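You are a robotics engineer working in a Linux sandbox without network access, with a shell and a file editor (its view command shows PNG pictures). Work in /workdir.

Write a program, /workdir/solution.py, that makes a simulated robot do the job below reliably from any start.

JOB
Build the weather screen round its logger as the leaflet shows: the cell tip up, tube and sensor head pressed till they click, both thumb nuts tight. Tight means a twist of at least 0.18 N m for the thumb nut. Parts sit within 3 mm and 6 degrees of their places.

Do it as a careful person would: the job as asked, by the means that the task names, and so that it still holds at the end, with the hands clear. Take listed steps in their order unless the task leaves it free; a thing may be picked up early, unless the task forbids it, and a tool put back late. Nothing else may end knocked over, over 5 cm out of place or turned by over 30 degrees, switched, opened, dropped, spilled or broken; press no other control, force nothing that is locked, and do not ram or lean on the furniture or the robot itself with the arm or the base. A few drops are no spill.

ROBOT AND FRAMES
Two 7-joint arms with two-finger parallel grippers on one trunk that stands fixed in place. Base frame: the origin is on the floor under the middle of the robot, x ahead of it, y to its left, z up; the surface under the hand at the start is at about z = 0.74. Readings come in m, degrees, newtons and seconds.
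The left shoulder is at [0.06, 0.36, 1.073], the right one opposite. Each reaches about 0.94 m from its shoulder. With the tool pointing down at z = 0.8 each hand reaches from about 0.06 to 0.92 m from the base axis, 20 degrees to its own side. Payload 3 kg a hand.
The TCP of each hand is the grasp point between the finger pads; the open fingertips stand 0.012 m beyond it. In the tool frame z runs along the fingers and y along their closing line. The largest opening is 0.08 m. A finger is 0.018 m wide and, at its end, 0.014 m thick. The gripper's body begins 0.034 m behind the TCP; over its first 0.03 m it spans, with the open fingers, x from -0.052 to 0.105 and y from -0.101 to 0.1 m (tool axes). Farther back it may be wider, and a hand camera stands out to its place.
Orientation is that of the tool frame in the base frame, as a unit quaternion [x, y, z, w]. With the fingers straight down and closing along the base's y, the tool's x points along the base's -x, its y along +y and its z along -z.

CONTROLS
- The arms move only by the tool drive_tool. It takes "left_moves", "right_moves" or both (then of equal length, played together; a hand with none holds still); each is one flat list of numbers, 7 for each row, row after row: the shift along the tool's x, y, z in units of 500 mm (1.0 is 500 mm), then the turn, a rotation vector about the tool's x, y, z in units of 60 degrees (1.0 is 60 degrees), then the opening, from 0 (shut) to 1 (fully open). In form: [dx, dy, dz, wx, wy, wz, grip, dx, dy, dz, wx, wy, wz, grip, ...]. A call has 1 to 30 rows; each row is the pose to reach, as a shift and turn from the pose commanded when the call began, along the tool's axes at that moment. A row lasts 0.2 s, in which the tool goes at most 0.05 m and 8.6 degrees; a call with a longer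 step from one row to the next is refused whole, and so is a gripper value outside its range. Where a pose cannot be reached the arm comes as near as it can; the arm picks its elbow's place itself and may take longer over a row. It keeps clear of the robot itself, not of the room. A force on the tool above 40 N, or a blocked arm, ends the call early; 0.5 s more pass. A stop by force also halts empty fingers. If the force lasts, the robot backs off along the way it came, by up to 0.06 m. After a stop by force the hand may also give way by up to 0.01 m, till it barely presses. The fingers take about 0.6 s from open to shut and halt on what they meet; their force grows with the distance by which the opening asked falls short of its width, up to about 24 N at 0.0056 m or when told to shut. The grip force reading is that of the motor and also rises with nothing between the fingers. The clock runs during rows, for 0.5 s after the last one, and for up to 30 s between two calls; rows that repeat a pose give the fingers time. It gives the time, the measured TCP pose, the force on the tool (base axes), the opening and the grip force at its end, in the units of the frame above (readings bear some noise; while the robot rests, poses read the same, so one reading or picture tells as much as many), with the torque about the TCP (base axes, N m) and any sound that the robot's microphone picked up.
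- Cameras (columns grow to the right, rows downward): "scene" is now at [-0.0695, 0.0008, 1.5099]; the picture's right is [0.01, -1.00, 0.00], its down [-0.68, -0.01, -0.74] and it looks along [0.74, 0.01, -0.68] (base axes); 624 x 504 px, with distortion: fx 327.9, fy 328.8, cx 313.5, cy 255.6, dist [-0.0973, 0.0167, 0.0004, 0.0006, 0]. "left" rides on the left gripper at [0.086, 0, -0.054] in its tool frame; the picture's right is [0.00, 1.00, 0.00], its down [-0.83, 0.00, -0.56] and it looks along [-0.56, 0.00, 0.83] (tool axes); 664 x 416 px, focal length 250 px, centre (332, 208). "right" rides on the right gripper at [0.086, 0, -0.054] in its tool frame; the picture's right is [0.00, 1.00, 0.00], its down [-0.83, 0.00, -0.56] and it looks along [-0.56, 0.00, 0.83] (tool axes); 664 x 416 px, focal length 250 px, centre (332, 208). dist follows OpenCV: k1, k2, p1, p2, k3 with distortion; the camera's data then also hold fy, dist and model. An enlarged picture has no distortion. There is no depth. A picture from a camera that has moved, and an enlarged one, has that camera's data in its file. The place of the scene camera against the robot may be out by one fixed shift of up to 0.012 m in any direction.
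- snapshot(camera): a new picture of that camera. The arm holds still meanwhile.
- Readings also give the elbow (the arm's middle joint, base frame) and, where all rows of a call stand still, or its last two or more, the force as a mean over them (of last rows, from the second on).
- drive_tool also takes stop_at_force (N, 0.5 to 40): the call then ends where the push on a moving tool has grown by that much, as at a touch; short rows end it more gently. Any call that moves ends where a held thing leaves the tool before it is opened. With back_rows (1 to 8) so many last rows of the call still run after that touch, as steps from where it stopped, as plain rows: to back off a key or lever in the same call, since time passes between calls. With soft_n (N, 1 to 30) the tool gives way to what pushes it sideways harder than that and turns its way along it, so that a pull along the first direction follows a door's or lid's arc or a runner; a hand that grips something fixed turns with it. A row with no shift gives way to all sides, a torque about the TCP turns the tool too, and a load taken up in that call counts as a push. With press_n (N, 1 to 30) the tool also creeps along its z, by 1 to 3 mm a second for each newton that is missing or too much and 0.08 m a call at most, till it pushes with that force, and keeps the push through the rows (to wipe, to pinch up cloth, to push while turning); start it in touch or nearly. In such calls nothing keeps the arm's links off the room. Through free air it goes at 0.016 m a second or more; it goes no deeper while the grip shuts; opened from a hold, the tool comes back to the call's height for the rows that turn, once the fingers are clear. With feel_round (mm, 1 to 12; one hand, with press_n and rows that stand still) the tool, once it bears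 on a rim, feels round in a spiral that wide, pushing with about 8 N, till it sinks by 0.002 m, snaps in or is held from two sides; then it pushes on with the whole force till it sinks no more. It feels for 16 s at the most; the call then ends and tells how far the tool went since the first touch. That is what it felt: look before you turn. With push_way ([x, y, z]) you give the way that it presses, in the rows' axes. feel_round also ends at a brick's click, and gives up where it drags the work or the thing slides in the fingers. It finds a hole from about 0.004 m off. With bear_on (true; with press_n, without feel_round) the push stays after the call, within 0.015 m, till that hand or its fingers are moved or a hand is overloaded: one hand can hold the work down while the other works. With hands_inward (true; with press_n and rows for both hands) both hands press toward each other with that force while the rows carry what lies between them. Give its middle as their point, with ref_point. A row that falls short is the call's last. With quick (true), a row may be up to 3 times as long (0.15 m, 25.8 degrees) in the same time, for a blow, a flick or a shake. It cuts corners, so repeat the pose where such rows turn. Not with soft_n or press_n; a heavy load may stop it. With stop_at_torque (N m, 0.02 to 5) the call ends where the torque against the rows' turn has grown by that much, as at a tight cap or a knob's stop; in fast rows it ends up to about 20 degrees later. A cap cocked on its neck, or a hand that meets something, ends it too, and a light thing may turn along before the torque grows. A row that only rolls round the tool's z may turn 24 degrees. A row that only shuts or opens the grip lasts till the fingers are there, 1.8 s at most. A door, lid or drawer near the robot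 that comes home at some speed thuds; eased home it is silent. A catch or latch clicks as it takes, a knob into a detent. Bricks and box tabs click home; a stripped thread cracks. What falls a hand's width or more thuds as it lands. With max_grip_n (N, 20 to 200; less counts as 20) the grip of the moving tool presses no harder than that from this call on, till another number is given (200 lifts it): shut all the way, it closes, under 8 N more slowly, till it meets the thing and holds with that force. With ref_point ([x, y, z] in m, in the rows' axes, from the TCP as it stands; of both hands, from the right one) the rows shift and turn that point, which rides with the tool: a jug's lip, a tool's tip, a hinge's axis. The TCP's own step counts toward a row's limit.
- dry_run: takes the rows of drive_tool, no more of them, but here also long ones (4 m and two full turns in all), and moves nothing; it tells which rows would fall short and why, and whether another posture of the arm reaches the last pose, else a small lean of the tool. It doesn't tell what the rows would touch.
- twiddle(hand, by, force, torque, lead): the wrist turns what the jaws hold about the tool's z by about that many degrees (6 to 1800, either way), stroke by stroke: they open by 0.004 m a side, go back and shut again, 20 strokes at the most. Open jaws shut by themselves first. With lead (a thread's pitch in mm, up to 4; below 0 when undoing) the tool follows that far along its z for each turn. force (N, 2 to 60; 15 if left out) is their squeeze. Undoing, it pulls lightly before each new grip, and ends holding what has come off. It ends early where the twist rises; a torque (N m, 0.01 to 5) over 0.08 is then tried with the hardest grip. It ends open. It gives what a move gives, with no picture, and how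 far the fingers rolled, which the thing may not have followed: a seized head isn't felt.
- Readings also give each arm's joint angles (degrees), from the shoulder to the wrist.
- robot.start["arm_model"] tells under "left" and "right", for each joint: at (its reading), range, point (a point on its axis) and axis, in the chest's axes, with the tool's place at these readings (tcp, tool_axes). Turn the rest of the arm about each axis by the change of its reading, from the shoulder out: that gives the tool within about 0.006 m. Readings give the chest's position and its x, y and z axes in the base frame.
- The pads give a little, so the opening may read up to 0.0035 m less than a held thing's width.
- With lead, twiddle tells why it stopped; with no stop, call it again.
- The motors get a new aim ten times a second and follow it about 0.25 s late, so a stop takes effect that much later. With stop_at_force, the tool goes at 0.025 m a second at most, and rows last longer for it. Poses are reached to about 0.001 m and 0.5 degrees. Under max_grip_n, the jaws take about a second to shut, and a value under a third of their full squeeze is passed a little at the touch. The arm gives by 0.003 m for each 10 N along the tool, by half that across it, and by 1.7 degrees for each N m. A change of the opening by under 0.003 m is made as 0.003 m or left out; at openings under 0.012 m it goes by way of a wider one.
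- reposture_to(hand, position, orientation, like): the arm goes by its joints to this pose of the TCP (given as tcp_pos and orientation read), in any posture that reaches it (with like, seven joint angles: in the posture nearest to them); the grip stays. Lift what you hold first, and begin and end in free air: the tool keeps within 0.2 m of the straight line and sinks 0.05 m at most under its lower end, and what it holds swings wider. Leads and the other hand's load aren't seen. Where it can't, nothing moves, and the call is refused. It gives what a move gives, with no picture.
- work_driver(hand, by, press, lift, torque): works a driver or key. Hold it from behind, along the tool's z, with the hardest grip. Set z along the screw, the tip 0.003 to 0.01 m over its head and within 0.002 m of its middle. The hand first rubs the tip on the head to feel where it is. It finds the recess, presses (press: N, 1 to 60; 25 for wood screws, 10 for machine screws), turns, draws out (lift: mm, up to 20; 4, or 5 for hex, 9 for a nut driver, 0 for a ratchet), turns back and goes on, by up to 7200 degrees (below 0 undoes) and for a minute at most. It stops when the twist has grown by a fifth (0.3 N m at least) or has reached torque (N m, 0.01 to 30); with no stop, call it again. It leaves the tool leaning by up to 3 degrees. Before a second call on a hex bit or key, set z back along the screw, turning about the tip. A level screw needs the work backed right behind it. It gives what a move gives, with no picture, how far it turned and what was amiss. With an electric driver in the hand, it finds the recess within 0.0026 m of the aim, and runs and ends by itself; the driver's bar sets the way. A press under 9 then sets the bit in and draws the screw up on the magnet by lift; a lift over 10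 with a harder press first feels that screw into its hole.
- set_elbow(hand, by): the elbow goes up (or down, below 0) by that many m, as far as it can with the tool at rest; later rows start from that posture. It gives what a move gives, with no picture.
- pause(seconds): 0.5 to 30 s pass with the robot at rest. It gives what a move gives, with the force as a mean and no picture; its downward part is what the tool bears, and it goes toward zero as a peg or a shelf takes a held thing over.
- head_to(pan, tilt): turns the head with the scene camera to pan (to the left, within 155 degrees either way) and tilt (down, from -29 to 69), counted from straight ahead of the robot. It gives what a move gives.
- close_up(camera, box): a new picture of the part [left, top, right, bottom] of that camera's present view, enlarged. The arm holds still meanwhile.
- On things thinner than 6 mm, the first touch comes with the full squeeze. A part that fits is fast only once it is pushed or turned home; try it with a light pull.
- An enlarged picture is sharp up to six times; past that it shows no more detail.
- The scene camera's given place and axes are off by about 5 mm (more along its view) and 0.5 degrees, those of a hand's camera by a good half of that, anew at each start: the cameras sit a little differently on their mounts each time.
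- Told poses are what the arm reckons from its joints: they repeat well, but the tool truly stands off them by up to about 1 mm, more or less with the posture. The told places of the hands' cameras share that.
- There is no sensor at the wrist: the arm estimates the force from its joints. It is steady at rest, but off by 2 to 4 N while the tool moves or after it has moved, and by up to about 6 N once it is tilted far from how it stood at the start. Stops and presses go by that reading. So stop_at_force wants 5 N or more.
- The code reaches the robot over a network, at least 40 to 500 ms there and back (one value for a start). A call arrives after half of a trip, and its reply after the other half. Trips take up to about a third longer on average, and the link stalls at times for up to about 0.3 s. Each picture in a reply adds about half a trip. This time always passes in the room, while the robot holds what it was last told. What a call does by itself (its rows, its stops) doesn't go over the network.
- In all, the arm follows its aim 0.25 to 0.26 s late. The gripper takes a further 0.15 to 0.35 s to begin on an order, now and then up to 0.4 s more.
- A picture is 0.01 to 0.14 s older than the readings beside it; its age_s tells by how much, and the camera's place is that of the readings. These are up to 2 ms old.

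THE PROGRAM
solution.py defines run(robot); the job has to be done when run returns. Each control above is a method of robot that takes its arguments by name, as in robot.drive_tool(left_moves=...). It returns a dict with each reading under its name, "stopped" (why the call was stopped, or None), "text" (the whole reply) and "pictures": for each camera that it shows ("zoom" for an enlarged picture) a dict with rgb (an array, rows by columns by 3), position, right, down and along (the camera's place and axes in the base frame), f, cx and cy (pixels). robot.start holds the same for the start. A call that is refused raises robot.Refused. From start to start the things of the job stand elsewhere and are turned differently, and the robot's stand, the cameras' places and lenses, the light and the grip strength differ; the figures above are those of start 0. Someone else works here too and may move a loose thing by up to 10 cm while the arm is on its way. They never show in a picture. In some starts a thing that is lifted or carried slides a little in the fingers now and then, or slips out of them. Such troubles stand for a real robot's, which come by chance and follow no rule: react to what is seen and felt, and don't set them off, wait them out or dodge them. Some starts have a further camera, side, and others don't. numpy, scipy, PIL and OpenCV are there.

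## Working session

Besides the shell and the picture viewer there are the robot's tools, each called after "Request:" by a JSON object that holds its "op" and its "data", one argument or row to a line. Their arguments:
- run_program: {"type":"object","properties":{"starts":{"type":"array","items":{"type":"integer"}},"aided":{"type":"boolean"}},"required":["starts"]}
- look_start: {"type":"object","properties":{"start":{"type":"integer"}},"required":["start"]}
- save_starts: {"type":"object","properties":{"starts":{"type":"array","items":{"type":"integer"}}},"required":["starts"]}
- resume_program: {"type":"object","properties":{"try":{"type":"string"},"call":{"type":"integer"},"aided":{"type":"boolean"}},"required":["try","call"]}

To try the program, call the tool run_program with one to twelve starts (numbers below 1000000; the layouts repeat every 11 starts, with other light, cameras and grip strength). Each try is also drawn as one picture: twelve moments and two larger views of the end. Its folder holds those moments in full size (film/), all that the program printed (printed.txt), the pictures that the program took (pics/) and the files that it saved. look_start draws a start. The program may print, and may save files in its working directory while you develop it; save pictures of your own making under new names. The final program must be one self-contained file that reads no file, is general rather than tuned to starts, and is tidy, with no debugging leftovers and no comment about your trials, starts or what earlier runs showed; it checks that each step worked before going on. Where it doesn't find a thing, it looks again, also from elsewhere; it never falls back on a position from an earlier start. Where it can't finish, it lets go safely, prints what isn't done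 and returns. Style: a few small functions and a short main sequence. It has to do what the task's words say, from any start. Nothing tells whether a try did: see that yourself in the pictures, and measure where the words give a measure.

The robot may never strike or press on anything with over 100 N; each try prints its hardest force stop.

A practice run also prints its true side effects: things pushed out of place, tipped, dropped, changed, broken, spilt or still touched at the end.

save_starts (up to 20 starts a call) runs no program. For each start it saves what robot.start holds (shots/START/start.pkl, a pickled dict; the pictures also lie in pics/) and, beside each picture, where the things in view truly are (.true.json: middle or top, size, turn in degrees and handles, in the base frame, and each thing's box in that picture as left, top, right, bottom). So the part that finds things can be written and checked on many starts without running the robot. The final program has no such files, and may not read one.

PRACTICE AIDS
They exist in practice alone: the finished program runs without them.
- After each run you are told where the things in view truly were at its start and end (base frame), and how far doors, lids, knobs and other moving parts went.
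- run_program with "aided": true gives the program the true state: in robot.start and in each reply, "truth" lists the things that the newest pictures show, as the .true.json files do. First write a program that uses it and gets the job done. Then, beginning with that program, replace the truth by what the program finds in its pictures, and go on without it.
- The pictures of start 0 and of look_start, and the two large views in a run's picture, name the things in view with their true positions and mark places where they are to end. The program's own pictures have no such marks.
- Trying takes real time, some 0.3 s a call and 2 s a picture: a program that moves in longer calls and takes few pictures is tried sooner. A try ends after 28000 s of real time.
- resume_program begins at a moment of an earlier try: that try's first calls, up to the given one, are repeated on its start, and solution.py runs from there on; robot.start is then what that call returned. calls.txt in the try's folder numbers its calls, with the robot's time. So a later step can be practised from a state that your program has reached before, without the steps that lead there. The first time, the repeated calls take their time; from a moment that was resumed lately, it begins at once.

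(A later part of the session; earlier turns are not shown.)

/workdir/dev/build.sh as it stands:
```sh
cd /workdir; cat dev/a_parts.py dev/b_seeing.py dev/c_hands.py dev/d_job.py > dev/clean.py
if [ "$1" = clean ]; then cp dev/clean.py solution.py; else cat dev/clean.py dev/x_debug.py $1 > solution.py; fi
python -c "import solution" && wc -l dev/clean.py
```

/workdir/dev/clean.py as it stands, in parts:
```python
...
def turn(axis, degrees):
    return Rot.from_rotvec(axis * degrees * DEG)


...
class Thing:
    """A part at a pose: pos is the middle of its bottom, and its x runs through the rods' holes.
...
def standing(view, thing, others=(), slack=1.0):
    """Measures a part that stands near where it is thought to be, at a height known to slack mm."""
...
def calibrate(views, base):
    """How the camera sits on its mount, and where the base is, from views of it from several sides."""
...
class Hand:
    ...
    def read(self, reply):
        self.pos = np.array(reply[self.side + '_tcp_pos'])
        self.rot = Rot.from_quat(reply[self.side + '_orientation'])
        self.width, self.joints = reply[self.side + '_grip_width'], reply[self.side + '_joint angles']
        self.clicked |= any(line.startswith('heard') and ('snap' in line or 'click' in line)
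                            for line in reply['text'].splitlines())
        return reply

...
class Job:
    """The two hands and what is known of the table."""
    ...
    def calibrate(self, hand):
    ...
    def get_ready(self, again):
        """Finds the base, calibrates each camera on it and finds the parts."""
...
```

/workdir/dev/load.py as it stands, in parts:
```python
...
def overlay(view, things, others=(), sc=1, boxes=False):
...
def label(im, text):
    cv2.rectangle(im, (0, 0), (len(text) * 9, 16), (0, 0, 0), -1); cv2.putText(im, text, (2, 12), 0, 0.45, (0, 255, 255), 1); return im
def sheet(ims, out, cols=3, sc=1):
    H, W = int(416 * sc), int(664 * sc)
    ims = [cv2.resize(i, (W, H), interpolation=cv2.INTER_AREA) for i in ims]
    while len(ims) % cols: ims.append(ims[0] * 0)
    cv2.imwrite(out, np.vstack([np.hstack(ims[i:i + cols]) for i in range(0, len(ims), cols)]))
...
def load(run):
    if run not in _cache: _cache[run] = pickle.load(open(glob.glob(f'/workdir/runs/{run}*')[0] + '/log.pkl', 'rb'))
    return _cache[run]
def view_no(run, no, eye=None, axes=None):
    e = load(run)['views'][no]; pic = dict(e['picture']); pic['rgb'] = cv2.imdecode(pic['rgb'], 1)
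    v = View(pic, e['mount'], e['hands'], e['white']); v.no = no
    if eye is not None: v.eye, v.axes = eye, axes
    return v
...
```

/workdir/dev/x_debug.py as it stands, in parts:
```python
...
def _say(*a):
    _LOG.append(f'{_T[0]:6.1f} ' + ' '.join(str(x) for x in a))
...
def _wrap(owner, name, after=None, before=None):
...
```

Request:
{"op": "run_program", "data": {
  "starts": [93,94,95,96,97,98,99,100,101,102,103,104]
}}

```text
start 93: the program ran to its end; ended at 1078 s after 497 calls; force stops 1, the hardest at 40 N; side effects: none; picture: runs/046_start93/film.png
truly, at the start (base frame, m): screen base middle [0.746, -0.008, 0.808], turned -89.0 degrees; louvre ring middle [0.658, 0.168, 0.752], turned -76.0 degrees; louvre ring middle [0.673, 0.34, 0.752], turned -93.0 degrees; louvre ring middle [0.84, 0.164, 0.752], turned -75.0 degrees; louvre ring middle [0.868, 0.375, 0.752], turned -79.0 degrees; screen roof middle [0.791, -0.255, 0.759], turned -90.0 degrees; spacer middle [0.617, -0.209, 0.757], turned -91.0 degrees; spacer middle [0.616, -0.259, 0.757], turned -91.0 degrees; spacer middle [0.615, -0.309, 0.757], turned -91.0 degrees; spacer middle [0.614, -0.359, 0.757], turned -91.0 degrees; spacer middle [0.613, -0.409, 0.757], turned -91.0 degrees; spacer middle [0.667, -0.21, 0.757], turned -91.0 degrees; spacer middle [0.666, -0.26, 0.757], turned -91.0 degrees; spacer middle [0.665, -0.31, 0.757], turned -91.0 degrees; spacer middle [0.664, -0.36, 0.757], turned -91.0 degrees; spacer middle [0.663, -0.41, 0.757], turned -91.0 degrees
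truly, at the end (base frame, m): screen base middle [0.746, -0.008, 0.808], turned -89.0 degrees; louvre ring middle [0.746, -0.008, 0.787], turned -89.0 degrees; louvre ring middle [0.746, -0.008, 0.824], turned -89.0 degrees; louvre ring middle [0.746, -0.008, 0.805], turned -89.0 degrees; louvre ring middle [0.746, -0.009, 0.842], turned -89.0 degrees; screen roof middle [0.746, -0.007, 0.868], turned -89.0 degrees; spacer middle [0.746, -0.051, 0.779], turned -89.0 degrees; spacer middle [0.747, -0.051, 0.797], turned -91.0 degrees; spacer middle [0.745, 0.035, 0.779], turned -90.0 degrees; spacer middle [0.745, 0.034, 0.797], turned -90.0 degrees; spacer middle [0.745, 0.035, 0.816], turned -90.0 degrees; logger cell middle [0.746, -0.008, 0.863], turned -86.0 degrees; logger tube middle [0.746, -0.008, 0.818], turned -86.0 degrees; sensor head middle [0.746, -0.008, 0.869], turned -86.0 degrees; thumb nut middle [0.745, 0.035, 0.882], turned -127.0 degrees; thumb nut middle [0.746, -0.051, 0.882], turned -125.0 degrees
The weather screen is built.

start 94: the program ran to its end; ended at 1269 s after 493 calls; force stops 0; side effects: none; picture: runs/046_start94/film.png
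truly, at the start (base frame, m): screen base middle [0.788, -0.019, 0.808], turned -79.0 degrees; louvre ring middle [0.667, 0.161, 0.752], turned -80.0 degrees; louvre ring middle [0.666, 0.337, 0.752], turned -98.0 degrees; louvre ring middle [0.845, 0.17, 0.752], turned -70.0 degrees; louvre ring middle [0.826, 0.366, 0.752], turned -83.0 degrees; screen roof middle [0.809, -0.203, 0.759], turned -77.0 degrees; spacer middle [0.607, -0.129, 0.757], turned -88.0 degrees; spacer middle [0.609, -0.179, 0.757], turned -88.0 degrees; spacer middle [0.611, -0.229, 0.757], turned -88.0 degrees; spacer middle [0.613, -0.279, 0.757], turned -88.0 degrees; spacer middle [0.615, -0.329, 0.757], turned -88.0 degrees; spacer middle [0.657, -0.127, 0.757], turned -88.0 degrees; spacer middle [0.659, -0.177, 0.757], turned -88.0 degrees; spacer middle [0.661, -0.227, 0.757], turned -88.0 degrees; spacer middle [0.663, -0.277, 0.757], turned -88.0 degrees; spacer middle [0.665, -0.327, 0.757], turned -88.0 degrees
truly, at the end (base frame, m): screen base middle [0.788, -0.019, 0.808], turned -80.0 degrees; louvre ring middle [0.788, -0.019, 0.805], turned -79.0 degrees; louvre ring middle [0.788, -0.019, 0.824], turned -79.0 degrees; louvre ring middle [0.787, -0.019, 0.787], turned -79.0 degrees; louvre ring middle [0.788, -0.019, 0.842], turned -80.0 degrees; screen roof middle [0.788, -0.018, 0.868], turned -80.0 degrees; spacer middle [0.78, 0.023, 0.797], turned -78.0 degrees; spacer middle [0.796, -0.061, 0.797], turned -78.0 degrees; spacer middle [0.795, -0.061, 0.816], turned -79.0 degrees; spacer middle [0.796, -0.061, 0.834], turned -78.0 degrees; spacer middle [0.796, -0.061, 0.853], turned -79.0 degrees; spacer middle [0.78, 0.023, 0.779], turned -78.0 degrees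; spacer middle [0.796, -0.061, 0.779], turned -78.0 degrees; spacer middle [0.78, 0.024, 0.816], turned -96.0 degrees; spacer middle [0.781, 0.023, 0.834], turned -78.0 degrees; spacer middle [0.781, 0.024, 0.853], turned -80.0 degrees
The weather screen is built.

start 95: the program ran to its end; ended at 1183 s after 488 calls; force stops 0; side effects: none; picture: runs/046_start95/film.png
truly, at the start (base frame, m): screen base middle [0.746, -0.01, 0.808], turned -84.0 degrees; louvre ring middle [0.675, 0.17, 0.752], turned -82.0 degrees; louvre ring middle [0.688, 0.368, 0.752], turned -90.0 degrees; louvre ring middle [0.845, 0.17, 0.752], turned -70.0 degrees; louvre ring middle [0.851, 0.389, 0.752], turned -76.0 degrees; screen roof middle [0.859, -0.219, 0.759], turned -81.0 degrees; spacer middle [0.656, -0.15, 0.757], turned -97.0 degrees; spacer middle [0.651, -0.199, 0.757], turned -97.0 degrees; spacer middle [0.645, -0.249, 0.757], turned -97.0 degrees; spacer middle [0.639, -0.299, 0.757], turned -97.0 degrees; spacer middle [0.633, -0.348, 0.757], turned -97.0 degrees; spacer middle [0.706, -0.155, 0.757], turned -97.0 degrees; spacer middle [0.7, -0.205, 0.757], turned -97.0 degrees; spacer middle [0.695, -0.255, 0.757], turned -97.0 degrees; spacer middle [0.689, -0.304, 0.757], turned -97.0 degrees; spacer middle [0.683, -0.354, 0.757], turned -97.0 degrees
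truly, at the end (base frame, m): screen base middle [0.745, -0.009, 0.808], turned -83.0 degrees; louvre ring middle [0.745, -0.009, 0.787], turned -83.0 degrees; louvre ring middle [0.746, -0.009, 0.824], turned -83.0 degrees; louvre ring middle [0.746, -0.01, 0.805], turned -83.0 degrees; louvre ring middle [0.746, -0.01, 0.842], turned -84.0 degrees; screen roof middle [0.746, -0.008, 0.868], turned -83.0 degrees; spacer middle [0.75, -0.052, 0.779], turned -88.0 degrees; spacer middle [0.75, -0.052, 0.797], turned -88.0 degrees; spacer middle [0.75, -0.052, 0.816], turned -89.0 degrees; spacer middle [0.75, -0.053, 0.834], turned -87.0 degrees; spacer middle [0.74, 0.033, 0.779], turned -98.0 degrees; spacer middle [0.74, 0.033, 0.797], turned -87.0 degrees; spacer middle [0.741, 0.034, 0.816], turned -87.0 degrees; spacer middle [0.741, 0.033, 0.834], turned -88.0 degrees; spacer middle [0.741, 0.033, 0.853], turned -88.0 degrees; logger cell middle [0.745, -0.01, 0.863], turned -95.0 degrees
The weather screen is built.

start 96: the program ran to its end; ended at 1169 s after 505 calls; force stops 0; side effects: none; picture: runs/046_start96/film.png
truly, at the start (base frame, m): screen base middle [0.743, -0.029, 0.808], turned -89.0 degrees; louvre ring middle [0.645, 0.143, 0.752], turned -78.0 degrees; louvre ring middle [0.689, 0.347, 0.752], turned -91.0 degrees; louvre ring middle [0.839, 0.16, 0.752], turned -90.0 degrees; louvre ring middle [0.912, 0.32, 0.752], turned -80.0 degrees; screen roof middle [0.818, -0.226, 0.759], turned -60.0 degrees; spacer middle [0.627, -0.169, 0.757], turned -91.0 degrees; spacer middle [0.626, -0.219, 0.757], turned -91.0 degrees; spacer middle [0.626, -0.269, 0.757], turned -91.0 degrees; spacer middle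 [0.626, -0.319, 0.757], turned -91.0 degrees; spacer middle [0.625, -0.369, 0.757], turned -91.0 degrees; spacer middle [0.677, -0.17, 0.757], turned -91.0 degrees; spacer middle [0.676, -0.22, 0.757], turned -91.0 degrees; spacer middle [0.676, -0.27, 0.757], turned -91.0 degrees; spacer middle [0.676, -0.32, 0.757], turned -91.0 degrees; spacer middle [0.675, -0.37, 0.757], turned -91.0 degrees
truly, at the end (base frame, m): screen base middle [0.742, -0.028, 0.808], turned -89.0 degrees; louvre ring middle [0.743, -0.028, 0.787], turned -89.0 degrees; louvre ring middle [0.742, -0.029, 0.824], turned -89.0 degrees; louvre ring middle [0.743, -0.028, 0.805], turned -89.0 degrees; louvre ring middle [0.743, -0.029, 0.842], turned -89.0 degrees; screen roof middle [0.743, -0.028, 0.868], turned -89.0 degrees; spacer middle [0.743, -0.071, 0.779], turned -89.0 degrees; spacer middle [0.743, -0.071, 0.797], turned -90.0 degrees; spacer middle [0.743, -0.071, 0.816], turned -89.0 degrees; spacer middle [0.743, -0.071, 0.834], turned -89.0 degrees; spacer middle [0.743, -0.071, 0.853], turned -90.0 degrees; spacer middle [0.742, 0.015, 0.779], turned -90.0 degrees; spacer middle [0.741, 0.015, 0.797], turned -90.0 degrees; spacer middle [0.742, 0.015, 0.816], turned -89.0 degrees; spacer middle [0.741, 0.014, 0.834], turned -90.0 degrees; spacer middle [0.742, 0.015, 0.853], turned -92.0 degrees
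The weather screen is built.

start 97: the program ran to its end; ended at 1082 s after 490 calls; force stops 0; side effects: none; picture: runs/046_start97/film.png
truly, at the start (base frame, m): screen base middle [0.754, -0.026, 0.808], turned -102.0 degrees; louvre ring middle [0.671, 0.173, 0.752], turned -92.0 degrees; louvre ring middle [0.656, 0.35, 0.752], turned -105.0 degrees; louvre ring middle [0.839, 0.171, 0.752], turned -69.0 degrees; louvre ring middle [0.85, 0.378, 0.752], turned -101.0 degrees; screen roof middle [0.913, -0.172, 0.759], turned -89.0 degrees; spacer middle [0.646, -0.2, 0.757], turned -100.0 degrees; spacer middle [0.638, -0.25, 0.757], turned -100.0 degrees; spacer middle [0.63, -0.299, 0.757], turned -100.0 degrees; spacer middle [0.621, -0.348, 0.757], turned -100.0 degrees; spacer middle [0.613, -0.398, 0.757], turned -100.0 degrees; spacer middle [0.695, -0.209, 0.757], turned -100.0 degrees; spacer middle [0.687, -0.258, 0.757], turned -100.0 degrees; spacer middle [0.679, -0.307, 0.757], turned -100.0 degrees; spacer middle [0.671, -0.357, 0.757], turned -100.0 degrees; spacer middle [0.662, -0.406, 0.757], turned -100.0 degrees
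truly, at the end (base frame, m): screen base middle [0.753, -0.026, 0.808], turned -102.0 degrees; louvre ring middle [0.753, -0.025, 0.787], turned -102.0 degrees; louvre ring middle [0.752, -0.026, 0.824], turned -102.0 degrees; louvre ring middle [0.753, -0.025, 0.805], turned -102.0 degrees; louvre ring middle [0.753, -0.026, 0.842], turned -103.0 degrees; screen roof middle [0.753, -0.025, 0.868], turned -102.0 degrees; spacer middle [0.744, -0.067, 0.779], turned -110.0 degrees; spacer middle [0.744, -0.067, 0.797], turned -110.0 degrees; spacer middle [0.743, -0.068, 0.816], turned -110.0 degrees; spacer middle [0.762, 0.016, 0.779], turned -111.0 degrees; spacer middle [0.762, 0.016, 0.797], turned -109.0 degrees; spacer middle [0.762, 0.016, 0.816], turned -110.0 degrees; logger cell middle [0.753, -0.026, 0.863], turned -98.0 degrees; logger tube middle [0.753, -0.026, 0.818], turned -90.0 degrees; thumb nut middle [0.762, 0.017, 0.882], turned -130.0 degrees; thumb nut middle [0.744, -0.068, 0.882], turned -127.0 degrees
The weather screen is built.

start 98: the program ran to its end; ended at 558 s after 348 calls; force stops 0; side effects: none; picture: runs/046_start98/film.png
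truly, at the start (base frame, m): screen base middle [0.742, -0.019, 0.808], turned -92.0 degrees; louvre ring middle [0.647, 0.152, 0.752], turned -85.0 degrees; louvre ring middle [0.668, 0.37, 0.752], turned -120.0 degrees; louvre ring middle [0.828, 0.157, 0.752], turned -74.0 degrees; louvre ring middle [0.855, 0.377, 0.752], turned -91.0 degrees; screen roof middle [0.881, -0.247, 0.759], turned -100.0 degrees; spacer middle [0.658, -0.185, 0.757], turned -98.0 degrees; spacer middle [0.651, -0.235, 0.757], turned -98.0 degrees; spacer middle [0.644, -0.284, 0.757], turned -98.0 degrees; spacer middle [0.637, -0.334, 0.757], turned -98.0 degrees; spacer middle [0.63, -0.383, 0.757], turned -98.0 degrees; spacer middle [0.707, -0.192, 0.757], turned -98.0 degrees; spacer middle [0.7, -0.242, 0.757], turned -98.0 degrees; spacer middle [0.693, -0.291, 0.757], turned -98.0 degrees; spacer middle [0.686, -0.341, 0.757], turned -98.0 degrees; spacer middle [0.679, -0.39, 0.757], turned -98.0 degrees
truly, at the end (base frame, m): screen base middle [0.742, -0.019, 0.808], turned -92.0 degrees; louvre ring middle [0.742, -0.018, 0.787], turned -91.0 degrees; louvre ring middle [0.743, -0.018, 0.823], turned -92.0 degrees; louvre ring middle [0.743, -0.018, 0.805], turned -93.0 degrees; louvre ring middle [0.742, -0.018, 0.842], turned -92.0 degrees; screen roof middle [0.881, -0.247, 0.759], turned -100.0 degrees; spacer middle [0.741, -0.062, 0.779], turned -91.0 degrees; spacer middle [0.741, -0.062, 0.797], turned -93.0 degrees; spacer middle [0.741, -0.062, 0.816], turned -93.0 degrees; spacer middle [0.741, -0.061, 0.834], turned -80.0 degrees; spacer middle [0.63, -0.384, 0.757], turned -98.0 degrees; spacer middle [0.744, 0.025, 0.779], turned -91.0 degrees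; spacer middle [0.744, 0.024, 0.797], turned -100.0 degrees; spacer middle [0.744, 0.024, 0.816], turned -93.0 degrees; spacer middle [0.744, 0.024, 0.834], turned -89.0 degrees; spacer middle [0.679, -0.391, 0.757], turned -98.0 degrees
Stopped: the base is not where it was. Not done: fit ring, fit tube, fit cell, fit head, fit spacer, fit spacer, fit roof, fit nut, fit nut, tighten nut, tighten nut

start 99: the program ran to its end; ended at 1130 s after 523 calls; force stops 0; side effects: none; picture: runs/046_start99/film.png
truly, at the start (base frame, m): screen base middle [0.764, -0.023, 0.808], turned -74.0 degrees; louvre ring middle [0.648, 0.175, 0.752], turned -85.0 degrees; louvre ring middle [0.671, 0.38, 0.752], turned -109.0 degrees; louvre ring middle [0.82, 0.162, 0.752], turned -72.0 degrees; louvre ring middle [0.86, 0.353, 0.752], turned -105.0 degrees; screen roof middle [0.806, -0.226, 0.759], turned -79.0 degrees; spacer middle [0.603, -0.176, 0.757], turned -87.0 degrees; spacer middle [0.606, -0.226, 0.757], turned -87.0 degrees; spacer middle [0.609, -0.276, 0.757], turned -87.0 degrees; spacer middle [0.612, -0.326, 0.757], turned -87.0 degrees; spacer middle [0.615, -0.376, 0.757], turned -87.0 degrees; spacer middle [0.653, -0.173, 0.757], turned -87.0 degrees; spacer middle [0.656, -0.223, 0.757], turned -87.0 degrees; spacer middle [0.659, -0.273, 0.757], turned -87.0 degrees; spacer middle [0.662, -0.323, 0.757], turned -87.0 degrees; spacer middle [0.665, -0.373, 0.757], turned -87.0 degrees
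truly, at the end (base frame, m): screen base middle [0.764, -0.023, 0.808], turned -74.0 degrees; louvre ring middle [0.764, -0.022, 0.805], turned -74.0 degrees; louvre ring middle [0.764, -0.023, 0.842], turned -74.0 degrees; louvre ring middle [0.764, -0.022, 0.787], turned -73.0 degrees; louvre ring middle [0.764, -0.023, 0.824], turned -74.0 degrees; screen roof middle [0.764, -0.022, 0.868], turned -74.0 degrees; spacer middle [0.776, -0.064, 0.779], turned -72.0 degrees; spacer middle [0.776, -0.064, 0.797], turned -64.0 degrees; spacer middle [0.775, -0.064, 0.816], turned -65.0 degrees; spacer middle [0.776, -0.064, 0.834], turned -71.0 degrees; spacer middle [0.752, 0.019, 0.779], turned -71.0 degrees; spacer middle [0.752, 0.019, 0.797], turned -70.0 degrees; spacer middle [0.752, 0.018, 0.816], turned -70.0 degrees; spacer middle [0.752, 0.019, 0.834], turned -71.0 degrees; spacer middle [0.752, 0.018, 0.853], turned -72.0 degrees; logger cell middle [0.764, -0.023, 0.863], turned -77.0 degrees
The weather screen is built.

start 100: the program ran to its end; ended at 1249 s after 504 calls; force stops 0; side effects: none; picture: runs/046_start100/film.png
truly, at the start (base frame, m): screen base middle [0.779, -0.007, 0.808], turned -94.0 degrees; louvre ring middle [0.675, 0.17, 0.752], turned -82.0 degrees; louvre ring middle [0.659, 0.363, 0.752], turned -94.0 degrees; louvre ring middle [0.866, 0.173, 0.752], turned -73.0 degrees; louvre ring middle [0.826, 0.351, 0.752], turned -78.0 degrees; screen roof middle [0.807, -0.199, 0.759], turned -79.0 degrees; spacer middle [0.633, -0.134, 0.757], turned -94.0 degrees; spacer middle [0.63, -0.184, 0.757], turned -94.0 degrees; spacer middle [0.626, -0.234, 0.757], turned -94.0 degrees; spacer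 middle [0.622, -0.284, 0.757], turned -94.0 degrees; spacer middle [0.618, -0.334, 0.757], turned -94.0 degrees; spacer middle [0.683, -0.138, 0.757], turned -94.0 degrees; spacer middle [0.679, -0.188, 0.757], turned -94.0 degrees; spacer middle [0.676, -0.238, 0.757], turned -94.0 degrees; spacer middle [0.672, -0.288, 0.757], turned -94.0 degrees; spacer middle [0.668, -0.337, 0.757], turned -94.0 degrees
truly, at the end (base frame, m): screen base middle [0.778, -0.007, 0.808], turned -95.0 degrees; louvre ring middle [0.779, -0.006, 0.805], turned -95.0 degrees; louvre ring middle [0.779, -0.008, 0.842], turned -95.0 degrees; louvre ring middle [0.778, -0.007, 0.787], turned -95.0 degrees; louvre ring middle [0.779, -0.007, 0.824], turned -95.0 degrees; screen roof middle [0.779, -0.006, 0.868], turned -96.0 degrees; spacer middle [0.774, -0.05, 0.779], turned -99.0 degrees; spacer middle [0.775, -0.05, 0.797], turned -98.0 degrees; spacer middle [0.775, -0.05, 0.816], turned -95.0 degrees; spacer middle [0.774, -0.05, 0.834], turned -114.0 degrees; spacer middle [0.782, 0.036, 0.779], turned -80.0 degrees; spacer middle [0.782, 0.036, 0.797], turned -100.0 degrees; spacer middle [0.782, 0.036, 0.816], turned -104.0 degrees; spacer middle [0.782, 0.036, 0.834], turned -95.0 degrees; logger cell middle [0.778, -0.007, 0.863], turned -117.0 degrees; logger tube middle [0.778, -0.007, 0.818], turned -118.0 degrees
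The weather screen is built.

start 101: the program ran to its end; ended at 1158 s after 516 calls; force stops 0; side effects: none; picture: runs/046_start101/film.png
truly, at the start (base frame, m): screen base middle [0.745, -0.023, 0.808], turned -98.0 degrees; louvre ring middle [0.665, 0.161, 0.752], turned -89.0 degrees; louvre ring middle [0.676, 0.346, 0.752], turned -96.0 degrees; louvre ring middle [0.896, 0.171, 0.752], turned -69.0 degrees; louvre ring middle [0.854, 0.384, 0.752], turned -100.0 degrees; screen roof middle [0.85, -0.205, 0.759], turned -106.0 degrees; spacer middle [0.603, -0.189, 0.757], turned -89.0 degrees; spacer middle [0.604, -0.239, 0.757], turned -89.0 degrees; spacer middle [0.605, -0.289, 0.757], turned -89.0 degrees; spacer middle [0.606, -0.339, 0.757], turned -89.0 degrees; spacer middle [0.607, -0.389, 0.757], turned -89.0 degrees; spacer middle [0.653, -0.188, 0.757], turned -89.0 degrees; spacer middle [0.654, -0.238, 0.757], turned -89.0 degrees; spacer middle [0.655, -0.288, 0.757], turned -89.0 degrees; spacer middle [0.656, -0.338, 0.757], turned -89.0 degrees; spacer middle [0.657, -0.388, 0.757], turned -89.0 degrees
truly, at the end (base frame, m): screen base middle [0.745, -0.023, 0.808], turned -98.0 degrees; louvre ring middle [0.744, -0.022, 0.787], turned -98.0 degrees; louvre ring middle [0.745, -0.023, 0.842], turned -99.0 degrees; louvre ring middle [0.745, -0.023, 0.805], turned -98.0 degrees; louvre ring middle [0.745, -0.024, 0.824], turned -98.0 degrees; screen roof middle [0.745, -0.022, 0.868], turned -98.0 degrees; spacer middle [0.739, -0.065, 0.779], turned -98.0 degrees; spacer middle [0.739, -0.065, 0.797], turned -97.0 degrees; spacer middle [0.739, -0.066, 0.816], turned -98.0 degrees;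 spacer middle [0.739, -0.065, 0.834], turned -99.0 degrees; spacer middle [0.751, 0.019, 0.779], turned -116.0 degrees; spacer middle [0.751, 0.019, 0.797], turned -99.0 degrees; spacer middle [0.751, 0.02, 0.816], turned -98.0 degrees; spacer middle [0.751, 0.02, 0.834], turned -97.0 degrees; spacer middle [0.75, 0.02, 0.853], turned -98.0 degrees; logger cell middle [0.745, -0.023, 0.863], turned -90.0 degrees
The weather screen is built.

start 102: the program ran to its end; ended at 1198 s after 486 calls; force stops 0; side effects: none; picture: runs/046_start102/film.png
truly, at the start (base frame, m): screen base middle [0.77, -0.018, 0.808], turned -96.0 degrees; louvre ring middle [0.649, 0.16, 0.752], turned -82.0 degrees; louvre ring middle [0.669, 0.332, 0.752], turned -102.0 degrees; louvre ring middle [0.839, 0.166, 0.752], turned -78.0 degrees; louvre ring middle [0.856, 0.367, 0.752], turned -94.0 degrees; screen roof middle [0.848, -0.204, 0.759], turned -90.0 degrees; spacer middle [0.643, -0.163, 0.757], turned -100.0 degrees; spacer middle [0.634, -0.212, 0.757], turned -100.0 degrees; spacer middle [0.625, -0.262, 0.757], turned -100.0 degrees; spacer middle [0.616, -0.311, 0.757], turned -100.0 degrees; spacer middle [0.607, -0.36, 0.757], turned -100.0 degrees; spacer middle [0.693, -0.172, 0.757], turned -100.0 degrees; spacer middle [0.684, -0.221, 0.757], turned -100.0 degrees; spacer middle [0.675, -0.271, 0.757], turned -100.0 degrees; spacer middle [0.666, -0.32, 0.757], turned -100.0 degrees; spacer middle [0.657, -0.369, 0.757], turned -100.0 degrees
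truly, at the end (base frame, m): screen base middle [0.769, -0.017, 0.808], turned -96.0 degrees; louvre ring middle [0.769, -0.018, 0.805], turned -95.0 degrees; louvre ring middle [0.768, -0.018, 0.824], turned -96.0 degrees; louvre ring middle [0.769, -0.017, 0.787], turned -96.0 degrees; louvre ring middle [0.769, -0.017, 0.842], turned -97.0 degrees; screen roof middle [0.769, -0.016, 0.868], turned -97.0 degrees; spacer middle [0.764, -0.06, 0.779], turned -105.0 degrees; spacer middle [0.764, -0.06, 0.797], turned -106.0 degrees; spacer middle [0.764, -0.06, 0.816], turned -98.0 degrees; spacer middle [0.773, 0.025, 0.779], turned -105.0 degrees; spacer middle [0.773, 0.025, 0.797], turned -105.0 degrees; spacer middle [0.773, 0.025, 0.816], turned -105.0 degrees; logger cell middle [0.769, -0.017, 0.863], turned -123.0 degrees; thumb nut middle [0.773, 0.026, 0.882], turned -151.0 degrees; thumb nut middle [0.764, -0.06, 0.882], turned -151.0 degrees; spacer board middle [0.65, -0.267, 0.747], turned -100.0 degrees
The weather screen is built.

start 103: the program ran to its end; ended at 1095 s after 496 calls; force stops 0; side effects: none; picture: runs/046_start103/film.png
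truly, at the start (base frame, m): screen base middle [0.744, -0.012, 0.808], turned -79.0 degrees; louvre ring middle [0.647, 0.179, 0.752], turned -88.0 degrees; louvre ring middle [0.668, 0.364, 0.752], turned -122.0 degrees; louvre ring middle [0.835, 0.158, 0.752], turned -89.0 degrees; louvre ring middle [0.877, 0.33, 0.752], turned -103.0 degrees; screen roof middle [0.846, -0.205, 0.759], turned -105.0 degrees; spacer middle [0.625, -0.188, 0.757], turned -85.0 degrees; spacer middle [0.629, -0.238, 0.757], turned -85.0 degrees; spacer middle [0.634, -0.288, 0.757], turned -85.0 degrees; spacer middle [0.639, -0.337, 0.757], turned -85.0 degrees; spacer middle [0.643, -0.387, 0.757], turned -85.0 degrees; spacer middle [0.675, -0.183, 0.757], turned -85.0 degrees; spacer middle [0.679, -0.233, 0.757], turned -85.0 degrees; spacer middle [0.684, -0.283, 0.757], turned -85.0 degrees; spacer middle [0.688, -0.333, 0.757], turned -85.0 degrees; spacer middle [0.693, -0.383, 0.757], turned -85.0 degrees
truly, at the end (base frame, m): screen base middle [0.743, -0.012, 0.808], turned -79.0 degrees; louvre ring middle [0.744, -0.012, 0.805], turned -79.0 degrees; louvre ring middle [0.744, -0.012, 0.842], turned -79.0 degrees; louvre ring middle [0.744, -0.012, 0.787], turned -78.0 degrees; louvre ring middle [0.744, -0.012, 0.824], turned -79.0 degrees; screen roof middle [0.743, -0.011, 0.868], turned -79.0 degrees; spacer middle [0.752, -0.054, 0.779], turned -74.0 degrees; spacer middle [0.752, -0.054, 0.797], turned -76.0 degrees; spacer middle [0.751, -0.054, 0.816], turned -81.0 degrees; spacer middle [0.735, 0.03, 0.779], turned -75.0 degrees; spacer middle [0.735, 0.03, 0.797], turned -75.0 degrees; spacer middle [0.735, 0.03, 0.816], turned -75.0 degrees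; logger cell middle [0.743, -0.012, 0.863], turned -73.0 degrees; logger tube middle [0.743, -0.012, 0.818], turned -65.0 degrees; sensor head middle [0.743, -0.012, 0.869], turned -73.0 degrees; thumb nut middle [0.735, 0.03, 0.882], turned -123.0 degrees
The weather screen is built.

start 104: the program ran to its end; ended at 343 s after 196 calls; force stops 0; side effects: none; picture: runs/046_start104/film.png
truly, at the start (base frame, m): screen base middle [0.746, -0.008, 0.808], turned -89.0 degrees; louvre ring middle [0.658, 0.168, 0.752], turned -76.0 degrees; louvre ring middle [0.673, 0.34, 0.752], turned -93.0 degrees; louvre ring middle [0.84, 0.164, 0.752], turned -75.0 degrees; louvre ring middle [0.868, 0.375, 0.752], turned -79.0 degrees; screen roof middle [0.791, -0.255, 0.759], turned -90.0 degrees; spacer middle [0.617, -0.209, 0.757], turned -91.0 degrees; spacer middle [0.616, -0.259, 0.757], turned -91.0 degrees; spacer middle [0.615, -0.309, 0.757], turned -91.0 degrees; spacer middle [0.614, -0.359, 0.757], turned -91.0 degrees; spacer middle [0.613, -0.409, 0.757], turned -91.0 degrees; spacer middle [0.667, -0.21, 0.757], turned -91.0 degrees; spacer middle [0.666, -0.26, 0.757], turned -91.0 degrees; spacer middle [0.665, -0.31, 0.757], turned -91.0 degrees; spacer middle [0.664, -0.36, 0.757], turned -91.0 degrees; spacer middle [0.663, -0.41, 0.757], turned -91.0 degrees
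truly, at the end (base frame, m): screen base middle [0.746, -0.008, 0.808], turned -89.0 degrees; louvre ring middle [0.658, 0.168, 0.752], turned -76.0 degrees; louvre ring middle [0.673, 0.34, 0.752], turned -93.0 degrees; louvre ring middle [0.84, 0.164, 0.752], turned -75.0 degrees; louvre ring middle [0.868, 0.375, 0.752], turned -79.0 degrees; screen roof middle [0.791, -0.255, 0.759], turned -90.0 degrees; spacer middle [0.617, -0.209, 0.757], turned -91.0 degrees; spacer middle [0.616, -0.259, 0.757], turned -91.0 degrees; spacer middle [0.615, -0.309, 0.757], turned -91.0 degrees; spacer middle [0.614, -0.359, 0.757], turned -91.0 degrees; spacer middle [0.613, -0.409, 0.757], turned -91.0 degrees; spacer middle [0.667, -0.21, 0.757], turned -91.0 degrees; spacer middle [0.666, -0.26, 0.757], turned -91.0 degrees; spacer middle [0.665, -0.31, 0.757], turned -91.0 degrees; spacer middle [0.664, -0.36, 0.757], turned -91.0 degrees; spacer middle [0.663, -0.41, 0.757], turned -91.0 degrees
Stopped: the left hand did not get where it was sent. Not done: fit spacer, fit spacer, fit ring, fit spacer, fit spacer, fit ring, fit spacer, fit spacer, fit ring, fit spacer, fit spacer, fit ring, fit tube, fit cell, fit head, fit spacer, fit spacer, fit roof, fit nut, fit nut, tighten nut, tighten nut
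```

```bash
cd /workdir; ls runs/046_start104 runs/046_start104/pics | head -20; sed -n '36,62p' runs/046_start104/calls.txt | cut -c1-330
```

```text
runs/046_start104:
calls.txt
film
film.png
pics
printed.txt
solution.py

runs/046_start104/pics:
000_left.json
000_left.png
000_right.json
000_right.png
000_scene.json
000_scene.png
004_zoom.json
004_zoom.png
006_zoom.json
006_zoom.png
009_zoom.json
36 64.3 s drive_tool
37 64.6 s close_up
38 69.2 s drive_tool
39 72.0 s drive_tool
40 73.5 s drive_tool
41 73.8 s close_up
42 76.7 s drive_tool
43 77.0 s close_up
44 79.3 s drive_tool
45 79.6 s close_up
46 81.8 s drive_tool
47 83.7 s drive_tool
48 84.1 s close_up
49 85.7 s drive_tool
50 89.0 s drive_tool
51 90.9 s drive_tool
52 91.2 s close_up
53 92.8 s drive_tool
54 94.9 s drive_tool
55 95.3 s close_up
56 99.4 s drive_tool
57 99.7 s close_up
58 105.0 s drive_tool
59 105.4 s close_up
60 110.3 s drive_tool
61 112.9 s drive_tool
62 113.3 s close_up
```

View /workdir/runs/046_start104/film.png

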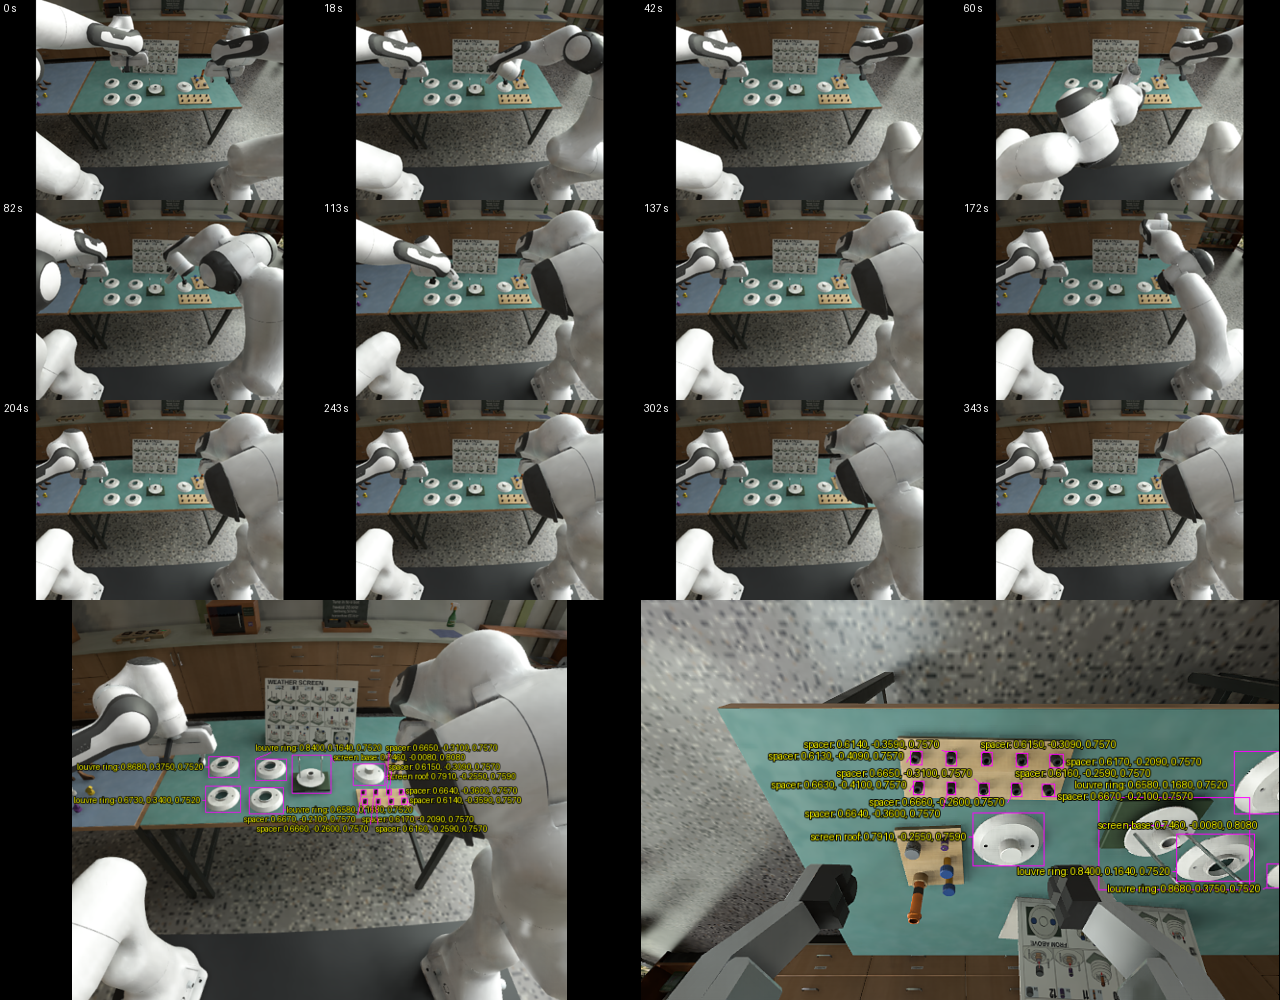

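```bash
cd /workdir && sed -n '1,37p' runs/046_start104/calls.txt | tr '\n' ';'; echo; sed -n '1,42p' runs/046_start93/calls.txt | tr '\n' ';'; cat > dev/r6.py <<'EOF'
def _run(robot):
    job = Job(robot)
    _wrap(Job, 'travel', lambda r, job, hand, *a: _say('  q', hand.side, np.array(hand.joints)))
    job.get_ready(False)
EOF
sh dev/build.sh dev/r6.py
```

```text
1 2.3 s drive_tool;2 5.4 s drive_tool;3 5.7 s close_up;4 8.5 s drive_tool;5 8.9 s close_up;6 11.1 s drive_tool;7 11.5 s close_up;8 13.7 s drive_tool;9 15.6 s drive_tool;10 15.9 s close_up;11 17.6 s drive_tool;12 21.0 s drive_tool;13 22.9 s drive_tool;14 23.2 s close_up;15 24.9 s drive_tool;16 27.0 s drive_tool;17 27.3 s close_up;18 31.3 s drive_tool;19 31.6 s close_up;20 36.6 s drive_tool;21 37.0 s close_up;22 41.9 s drive_tool;23 43.3 s drive_tool;24 46.0 s drive_tool;25 46.3 s close_up;26 48.6 s drive_tool;27 48.9 s close_up;28 51.2 s drive_tool;29 53.0 s drive_tool;30 53.4 s close_up;31 55.1 s drive_tool;32 58.4 s drive_tool;33 60.2 s drive_tool;34 60.6 s close_up;35 62.2 s drive_tool;36 64.3 s drive_tool;37 64.6 s close_up;
1 2.0 s drive_tool;2 5.0 s drive_tool;3 5.1 s close_up;4 6.7 s drive_tool;5 8.7 s drive_tool;6 8.8 s close_up;7 10.7 s drive_tool;8 10.8 s close_up;9 12.6 s drive_tool;10 14.2 s drive_tool;11 14.3 s close_up;12 15.6 s drive_tool;13 18.8 s drive_tool;14 20.4 s drive_tool;15 20.4 s close_up;16 21.7 s drive_tool;17 23.5 s drive_tool;18 23.6 s close_up;19 27.1 s drive_tool;20 27.2 s close_up;21 32.0 s drive_tool;22 32.1 s close_up;23 36.7 s drive_tool;24 39.0 s drive_tool;25 39.1 s close_up;26 41.0 s drive_tool;27 41.1 s close_up;28 42.9 s drive_tool;29 44.5 s drive_tool;30 44.6 s close_up;31 45.9 s drive_tool;32 48.9 s drive_tool;33 50.5 s drive_tool;34 50.5 s close_up;35 51.8 s drive_tool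;36 53.6 s drive_tool;37 53.7 s close_up;38 57.3 s drive_tool;39 57.4 s close_up;40 61.7 s drive_tool;41 61.8 s close_up;42 66.5 s drive_tool;1258 dev/clean.py
```

Request:
{"op": "run_program", "data": {
  "starts": [104],
  "aided": true
}}

```text
start 104: the program ran to its end; ended at 64 s after 36 calls; force stops 0; side effects: none; picture: runs/047_start104/film.png
truly, at the start (base frame, m): screen base middle [0.746, -0.008, 0.808], turned -89.0 degrees; louvre ring middle [0.658, 0.168, 0.752], turned -76.0 degrees; louvre ring middle [0.673, 0.34, 0.752], turned -93.0 degrees; louvre ring middle [0.84, 0.164, 0.752], turned -75.0 degrees; louvre ring middle [0.868, 0.375, 0.752], turned -79.0 degrees; screen roof middle [0.791, -0.255, 0.759], turned -90.0 degrees; spacer middle [0.617, -0.209, 0.757], turned -91.0 degrees; spacer middle [0.616, -0.259, 0.757], turned -91.0 degrees; spacer middle [0.615, -0.309, 0.757], turned -91.0 degrees; spacer middle [0.614, -0.359, 0.757], turned -91.0 degrees; spacer middle [0.613, -0.409, 0.757], turned -91.0 degrees; spacer middle [0.667, -0.21, 0.757], turned -91.0 degrees; spacer middle [0.666, -0.26, 0.757], turned -91.0 degrees; spacer middle [0.665, -0.31, 0.757], turned -91.0 degrees; spacer middle [0.664, -0.36, 0.757], turned -91.0 degrees; spacer middle [0.663, -0.41, 0.757], turned -91.0 degrees
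truly, at the end (base frame, m): screen base middle [0.746, -0.008, 0.808], turned -89.0 degrees; louvre ring middle [0.658, 0.168, 0.752], turned -76.0 degrees; louvre ring middle [0.673, 0.34, 0.752], turned -93.0 degrees; louvre ring middle [0.84, 0.164, 0.752], turned -75.0 degrees; louvre ring middle [0.868, 0.375, 0.752], turned -79.0 degrees; screen roof middle [0.791, -0.255, 0.759], turned -90.0 degrees; spacer middle [0.617, -0.209, 0.757], turned -91.0 degrees; spacer middle [0.616, -0.259, 0.757], turned -91.0 degrees; spacer middle [0.615, -0.309, 0.757], turned -91.0 degrees; spacer middle [0.614, -0.359, 0.757], turned -91.0 degrees; spacer middle [0.613, -0.409, 0.757], turned -91.0 degrees; spacer middle [0.667, -0.21, 0.757], turned -91.0 degrees; spacer middle [0.666, -0.26, 0.757], turned -91.0 degrees; spacer middle [0.665, -0.31, 0.757], turned -91.0 degrees; spacer middle [0.664, -0.36, 0.757], turned -91.0 degrees; spacer middle [0.663, -0.41, 0.757], turned -91.0 degrees
tion.py", line 1341, in run
    _run(_Counting(robot))
    ~~~~^^^^^^^^^^^^^^^^^^
  File "solution.py", line 1351, in _run
    job.get_ready(False)
    ~~~~~~~~~~~~~^^^^^^^
  File "solution.py", line 1230, in get_ready
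    self.calibrate(hand)
    ~~~~~~~~~~~~~~^^^^^^
  File "solution.py", line 1273, in g
    r = f(*a, **k)
  File "solution.py", line 882, in calibrate
    raise Setback(f'the {hand.side} camera could not be calibrated')
<run_path>.Setback: the left camera could not be calibrated

cpu 7 ['SETBACK the left camera could not be calibrated call 36']
```

```bash
cd /workdir && grep -E " q |calibrated" runs/047_start104/log.txt | cut -c1-170; cat > tmp/t11.py <<'EOF'
exec(open('/workdir/dev/load.py').read())
run = '047_start104'; base = Thing('base', [0.746, -0.008, 0.7402], turn(Z, -89))
vs = [view_no(run, k) for k in range(1, 6)]
m, base, q = calibrate(vs, base); print(m * 1000, base.pos * 1000, base.yaw, q)
vs = [view_no(run, k) for k in range(8, 13)]; ims = []
for v in vs:
    f, q = standing(v, base, slack=5); print(f.pos * 1000, f.yaw, q); ims.append(label(overlay(v, [f]), '%.2f' % q))
m, b, q = calibrate(vs, base); print(m * 1000, b.pos * 1000, q)
sheet(ims + [overlay(vs[1], [b])], '/workdir/tmp/a.png', 3, 0.7)
EOF
python tmp/t11.py
```

```text
   2.3   q left [  6.7  -6.4  -5.4 134.   -0.9  52.1   1.9]
   5.4   q right [19.2 41.  12.4 66.2 -7.7 83.7  3.7]
   5.4   q left [  6.7  -6.4  -5.4 134.   -0.9  52.1   1.9]
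   8.6   q right [  0.7   1.   18.5 134.5  21.6  26.1 -44.8]
  11.2   q right [ 11.2  38.1  15.3  84.6  -6.7  55.3 -43. ]
  15.7   q right [-16.   34.1  38.8 117.1  23.3  11.  -69. ]
  23.0   q right [ 92.3  56.7 -60.3 107.   30.6  26.8  46.9]
  27.1   q right [ 67.5  46.6 -48.9  83.8  33.7  62.5  34. ]
  27.1 calibrated right [ 2.7  2.4  4.3 -6.8  3.8 -3.9] base [745.5  -8.1 740. ] tilt [0. 0.] yaw -89.4 [-5.   0.  -0.7]
  31.5   q right [ 68.2  12.5 -65.  119.2  11.8  65.9  -8.8]
  37.0   q right [ 25.   56.2 -44.1  50.2  33.7  94.1 -12. ]
  42.2   q right [ 71.1 -16.6 -67.7 133.4 -19.1  54.6  15.9]
  44.9   q left [ 18.    2.6   3.2 132.5  20.5  26.3 -41.7]
  47.5   q left [ 22.2  39.5   3.3  80.7   1.8  56.5 -46.7]
  52.0   q left [ -0.6  31.7  25.7 113.   40.4  14.  -78.8]
  59.1   q left [ 93.   60.4 -61.9 102.8  33.5  30.2  47.4]
  63.2   q left [ 68.   50.  -50.4  79.2  36.   64.8  35. ]
  63.2 SETBACK the left camera could not be calibrated call 36
    raise Setback(f'the {hand.side} camera could not be calibrated')
<run_path>.Setback: the left camera could not be calibrated
[ 2.7  2.4  4.3 -6.8  3.9 -3.9] [745.5  -8.1 739.9] -89.38152392666262 0.7183790421612771
[747.4  -8.9 738.2] -89.40354835345624 0.8428571428571429
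[745.   -9.2 739. ] -89.22412016674181 0.7963340122199593
[745.8  -8.6 737.8] -93.59514125647387 0.465979381443299
[746.3  -8.1 738. ] -93.80780926683565 0.5010309278350515
[745.7  -9.4 737.2] -87.90611812284929 0.7494908350305499
[  3.2   1.8  -1.4   2.3 -14.1  20.8] [745.2  -9.7 740. ] 0.4797520661157025
```

View /workdir/tmp/a.png

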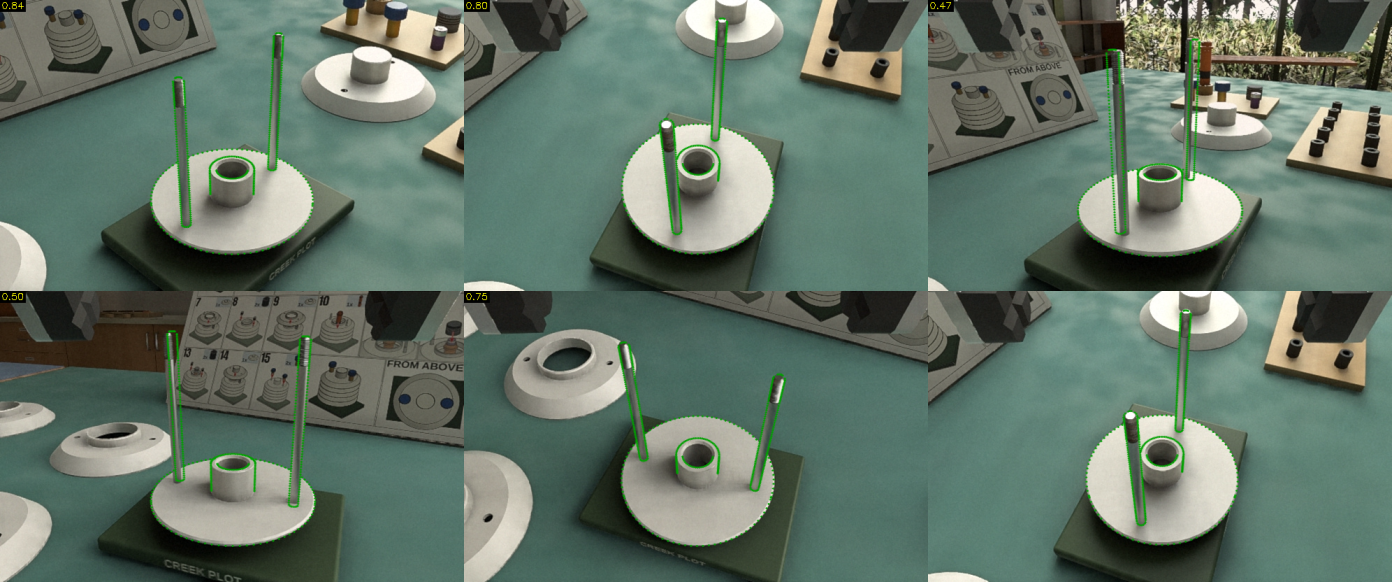

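```bash
cd /workdir && sh dev/build.sh
```

```text
1258 dev/clean.py
```

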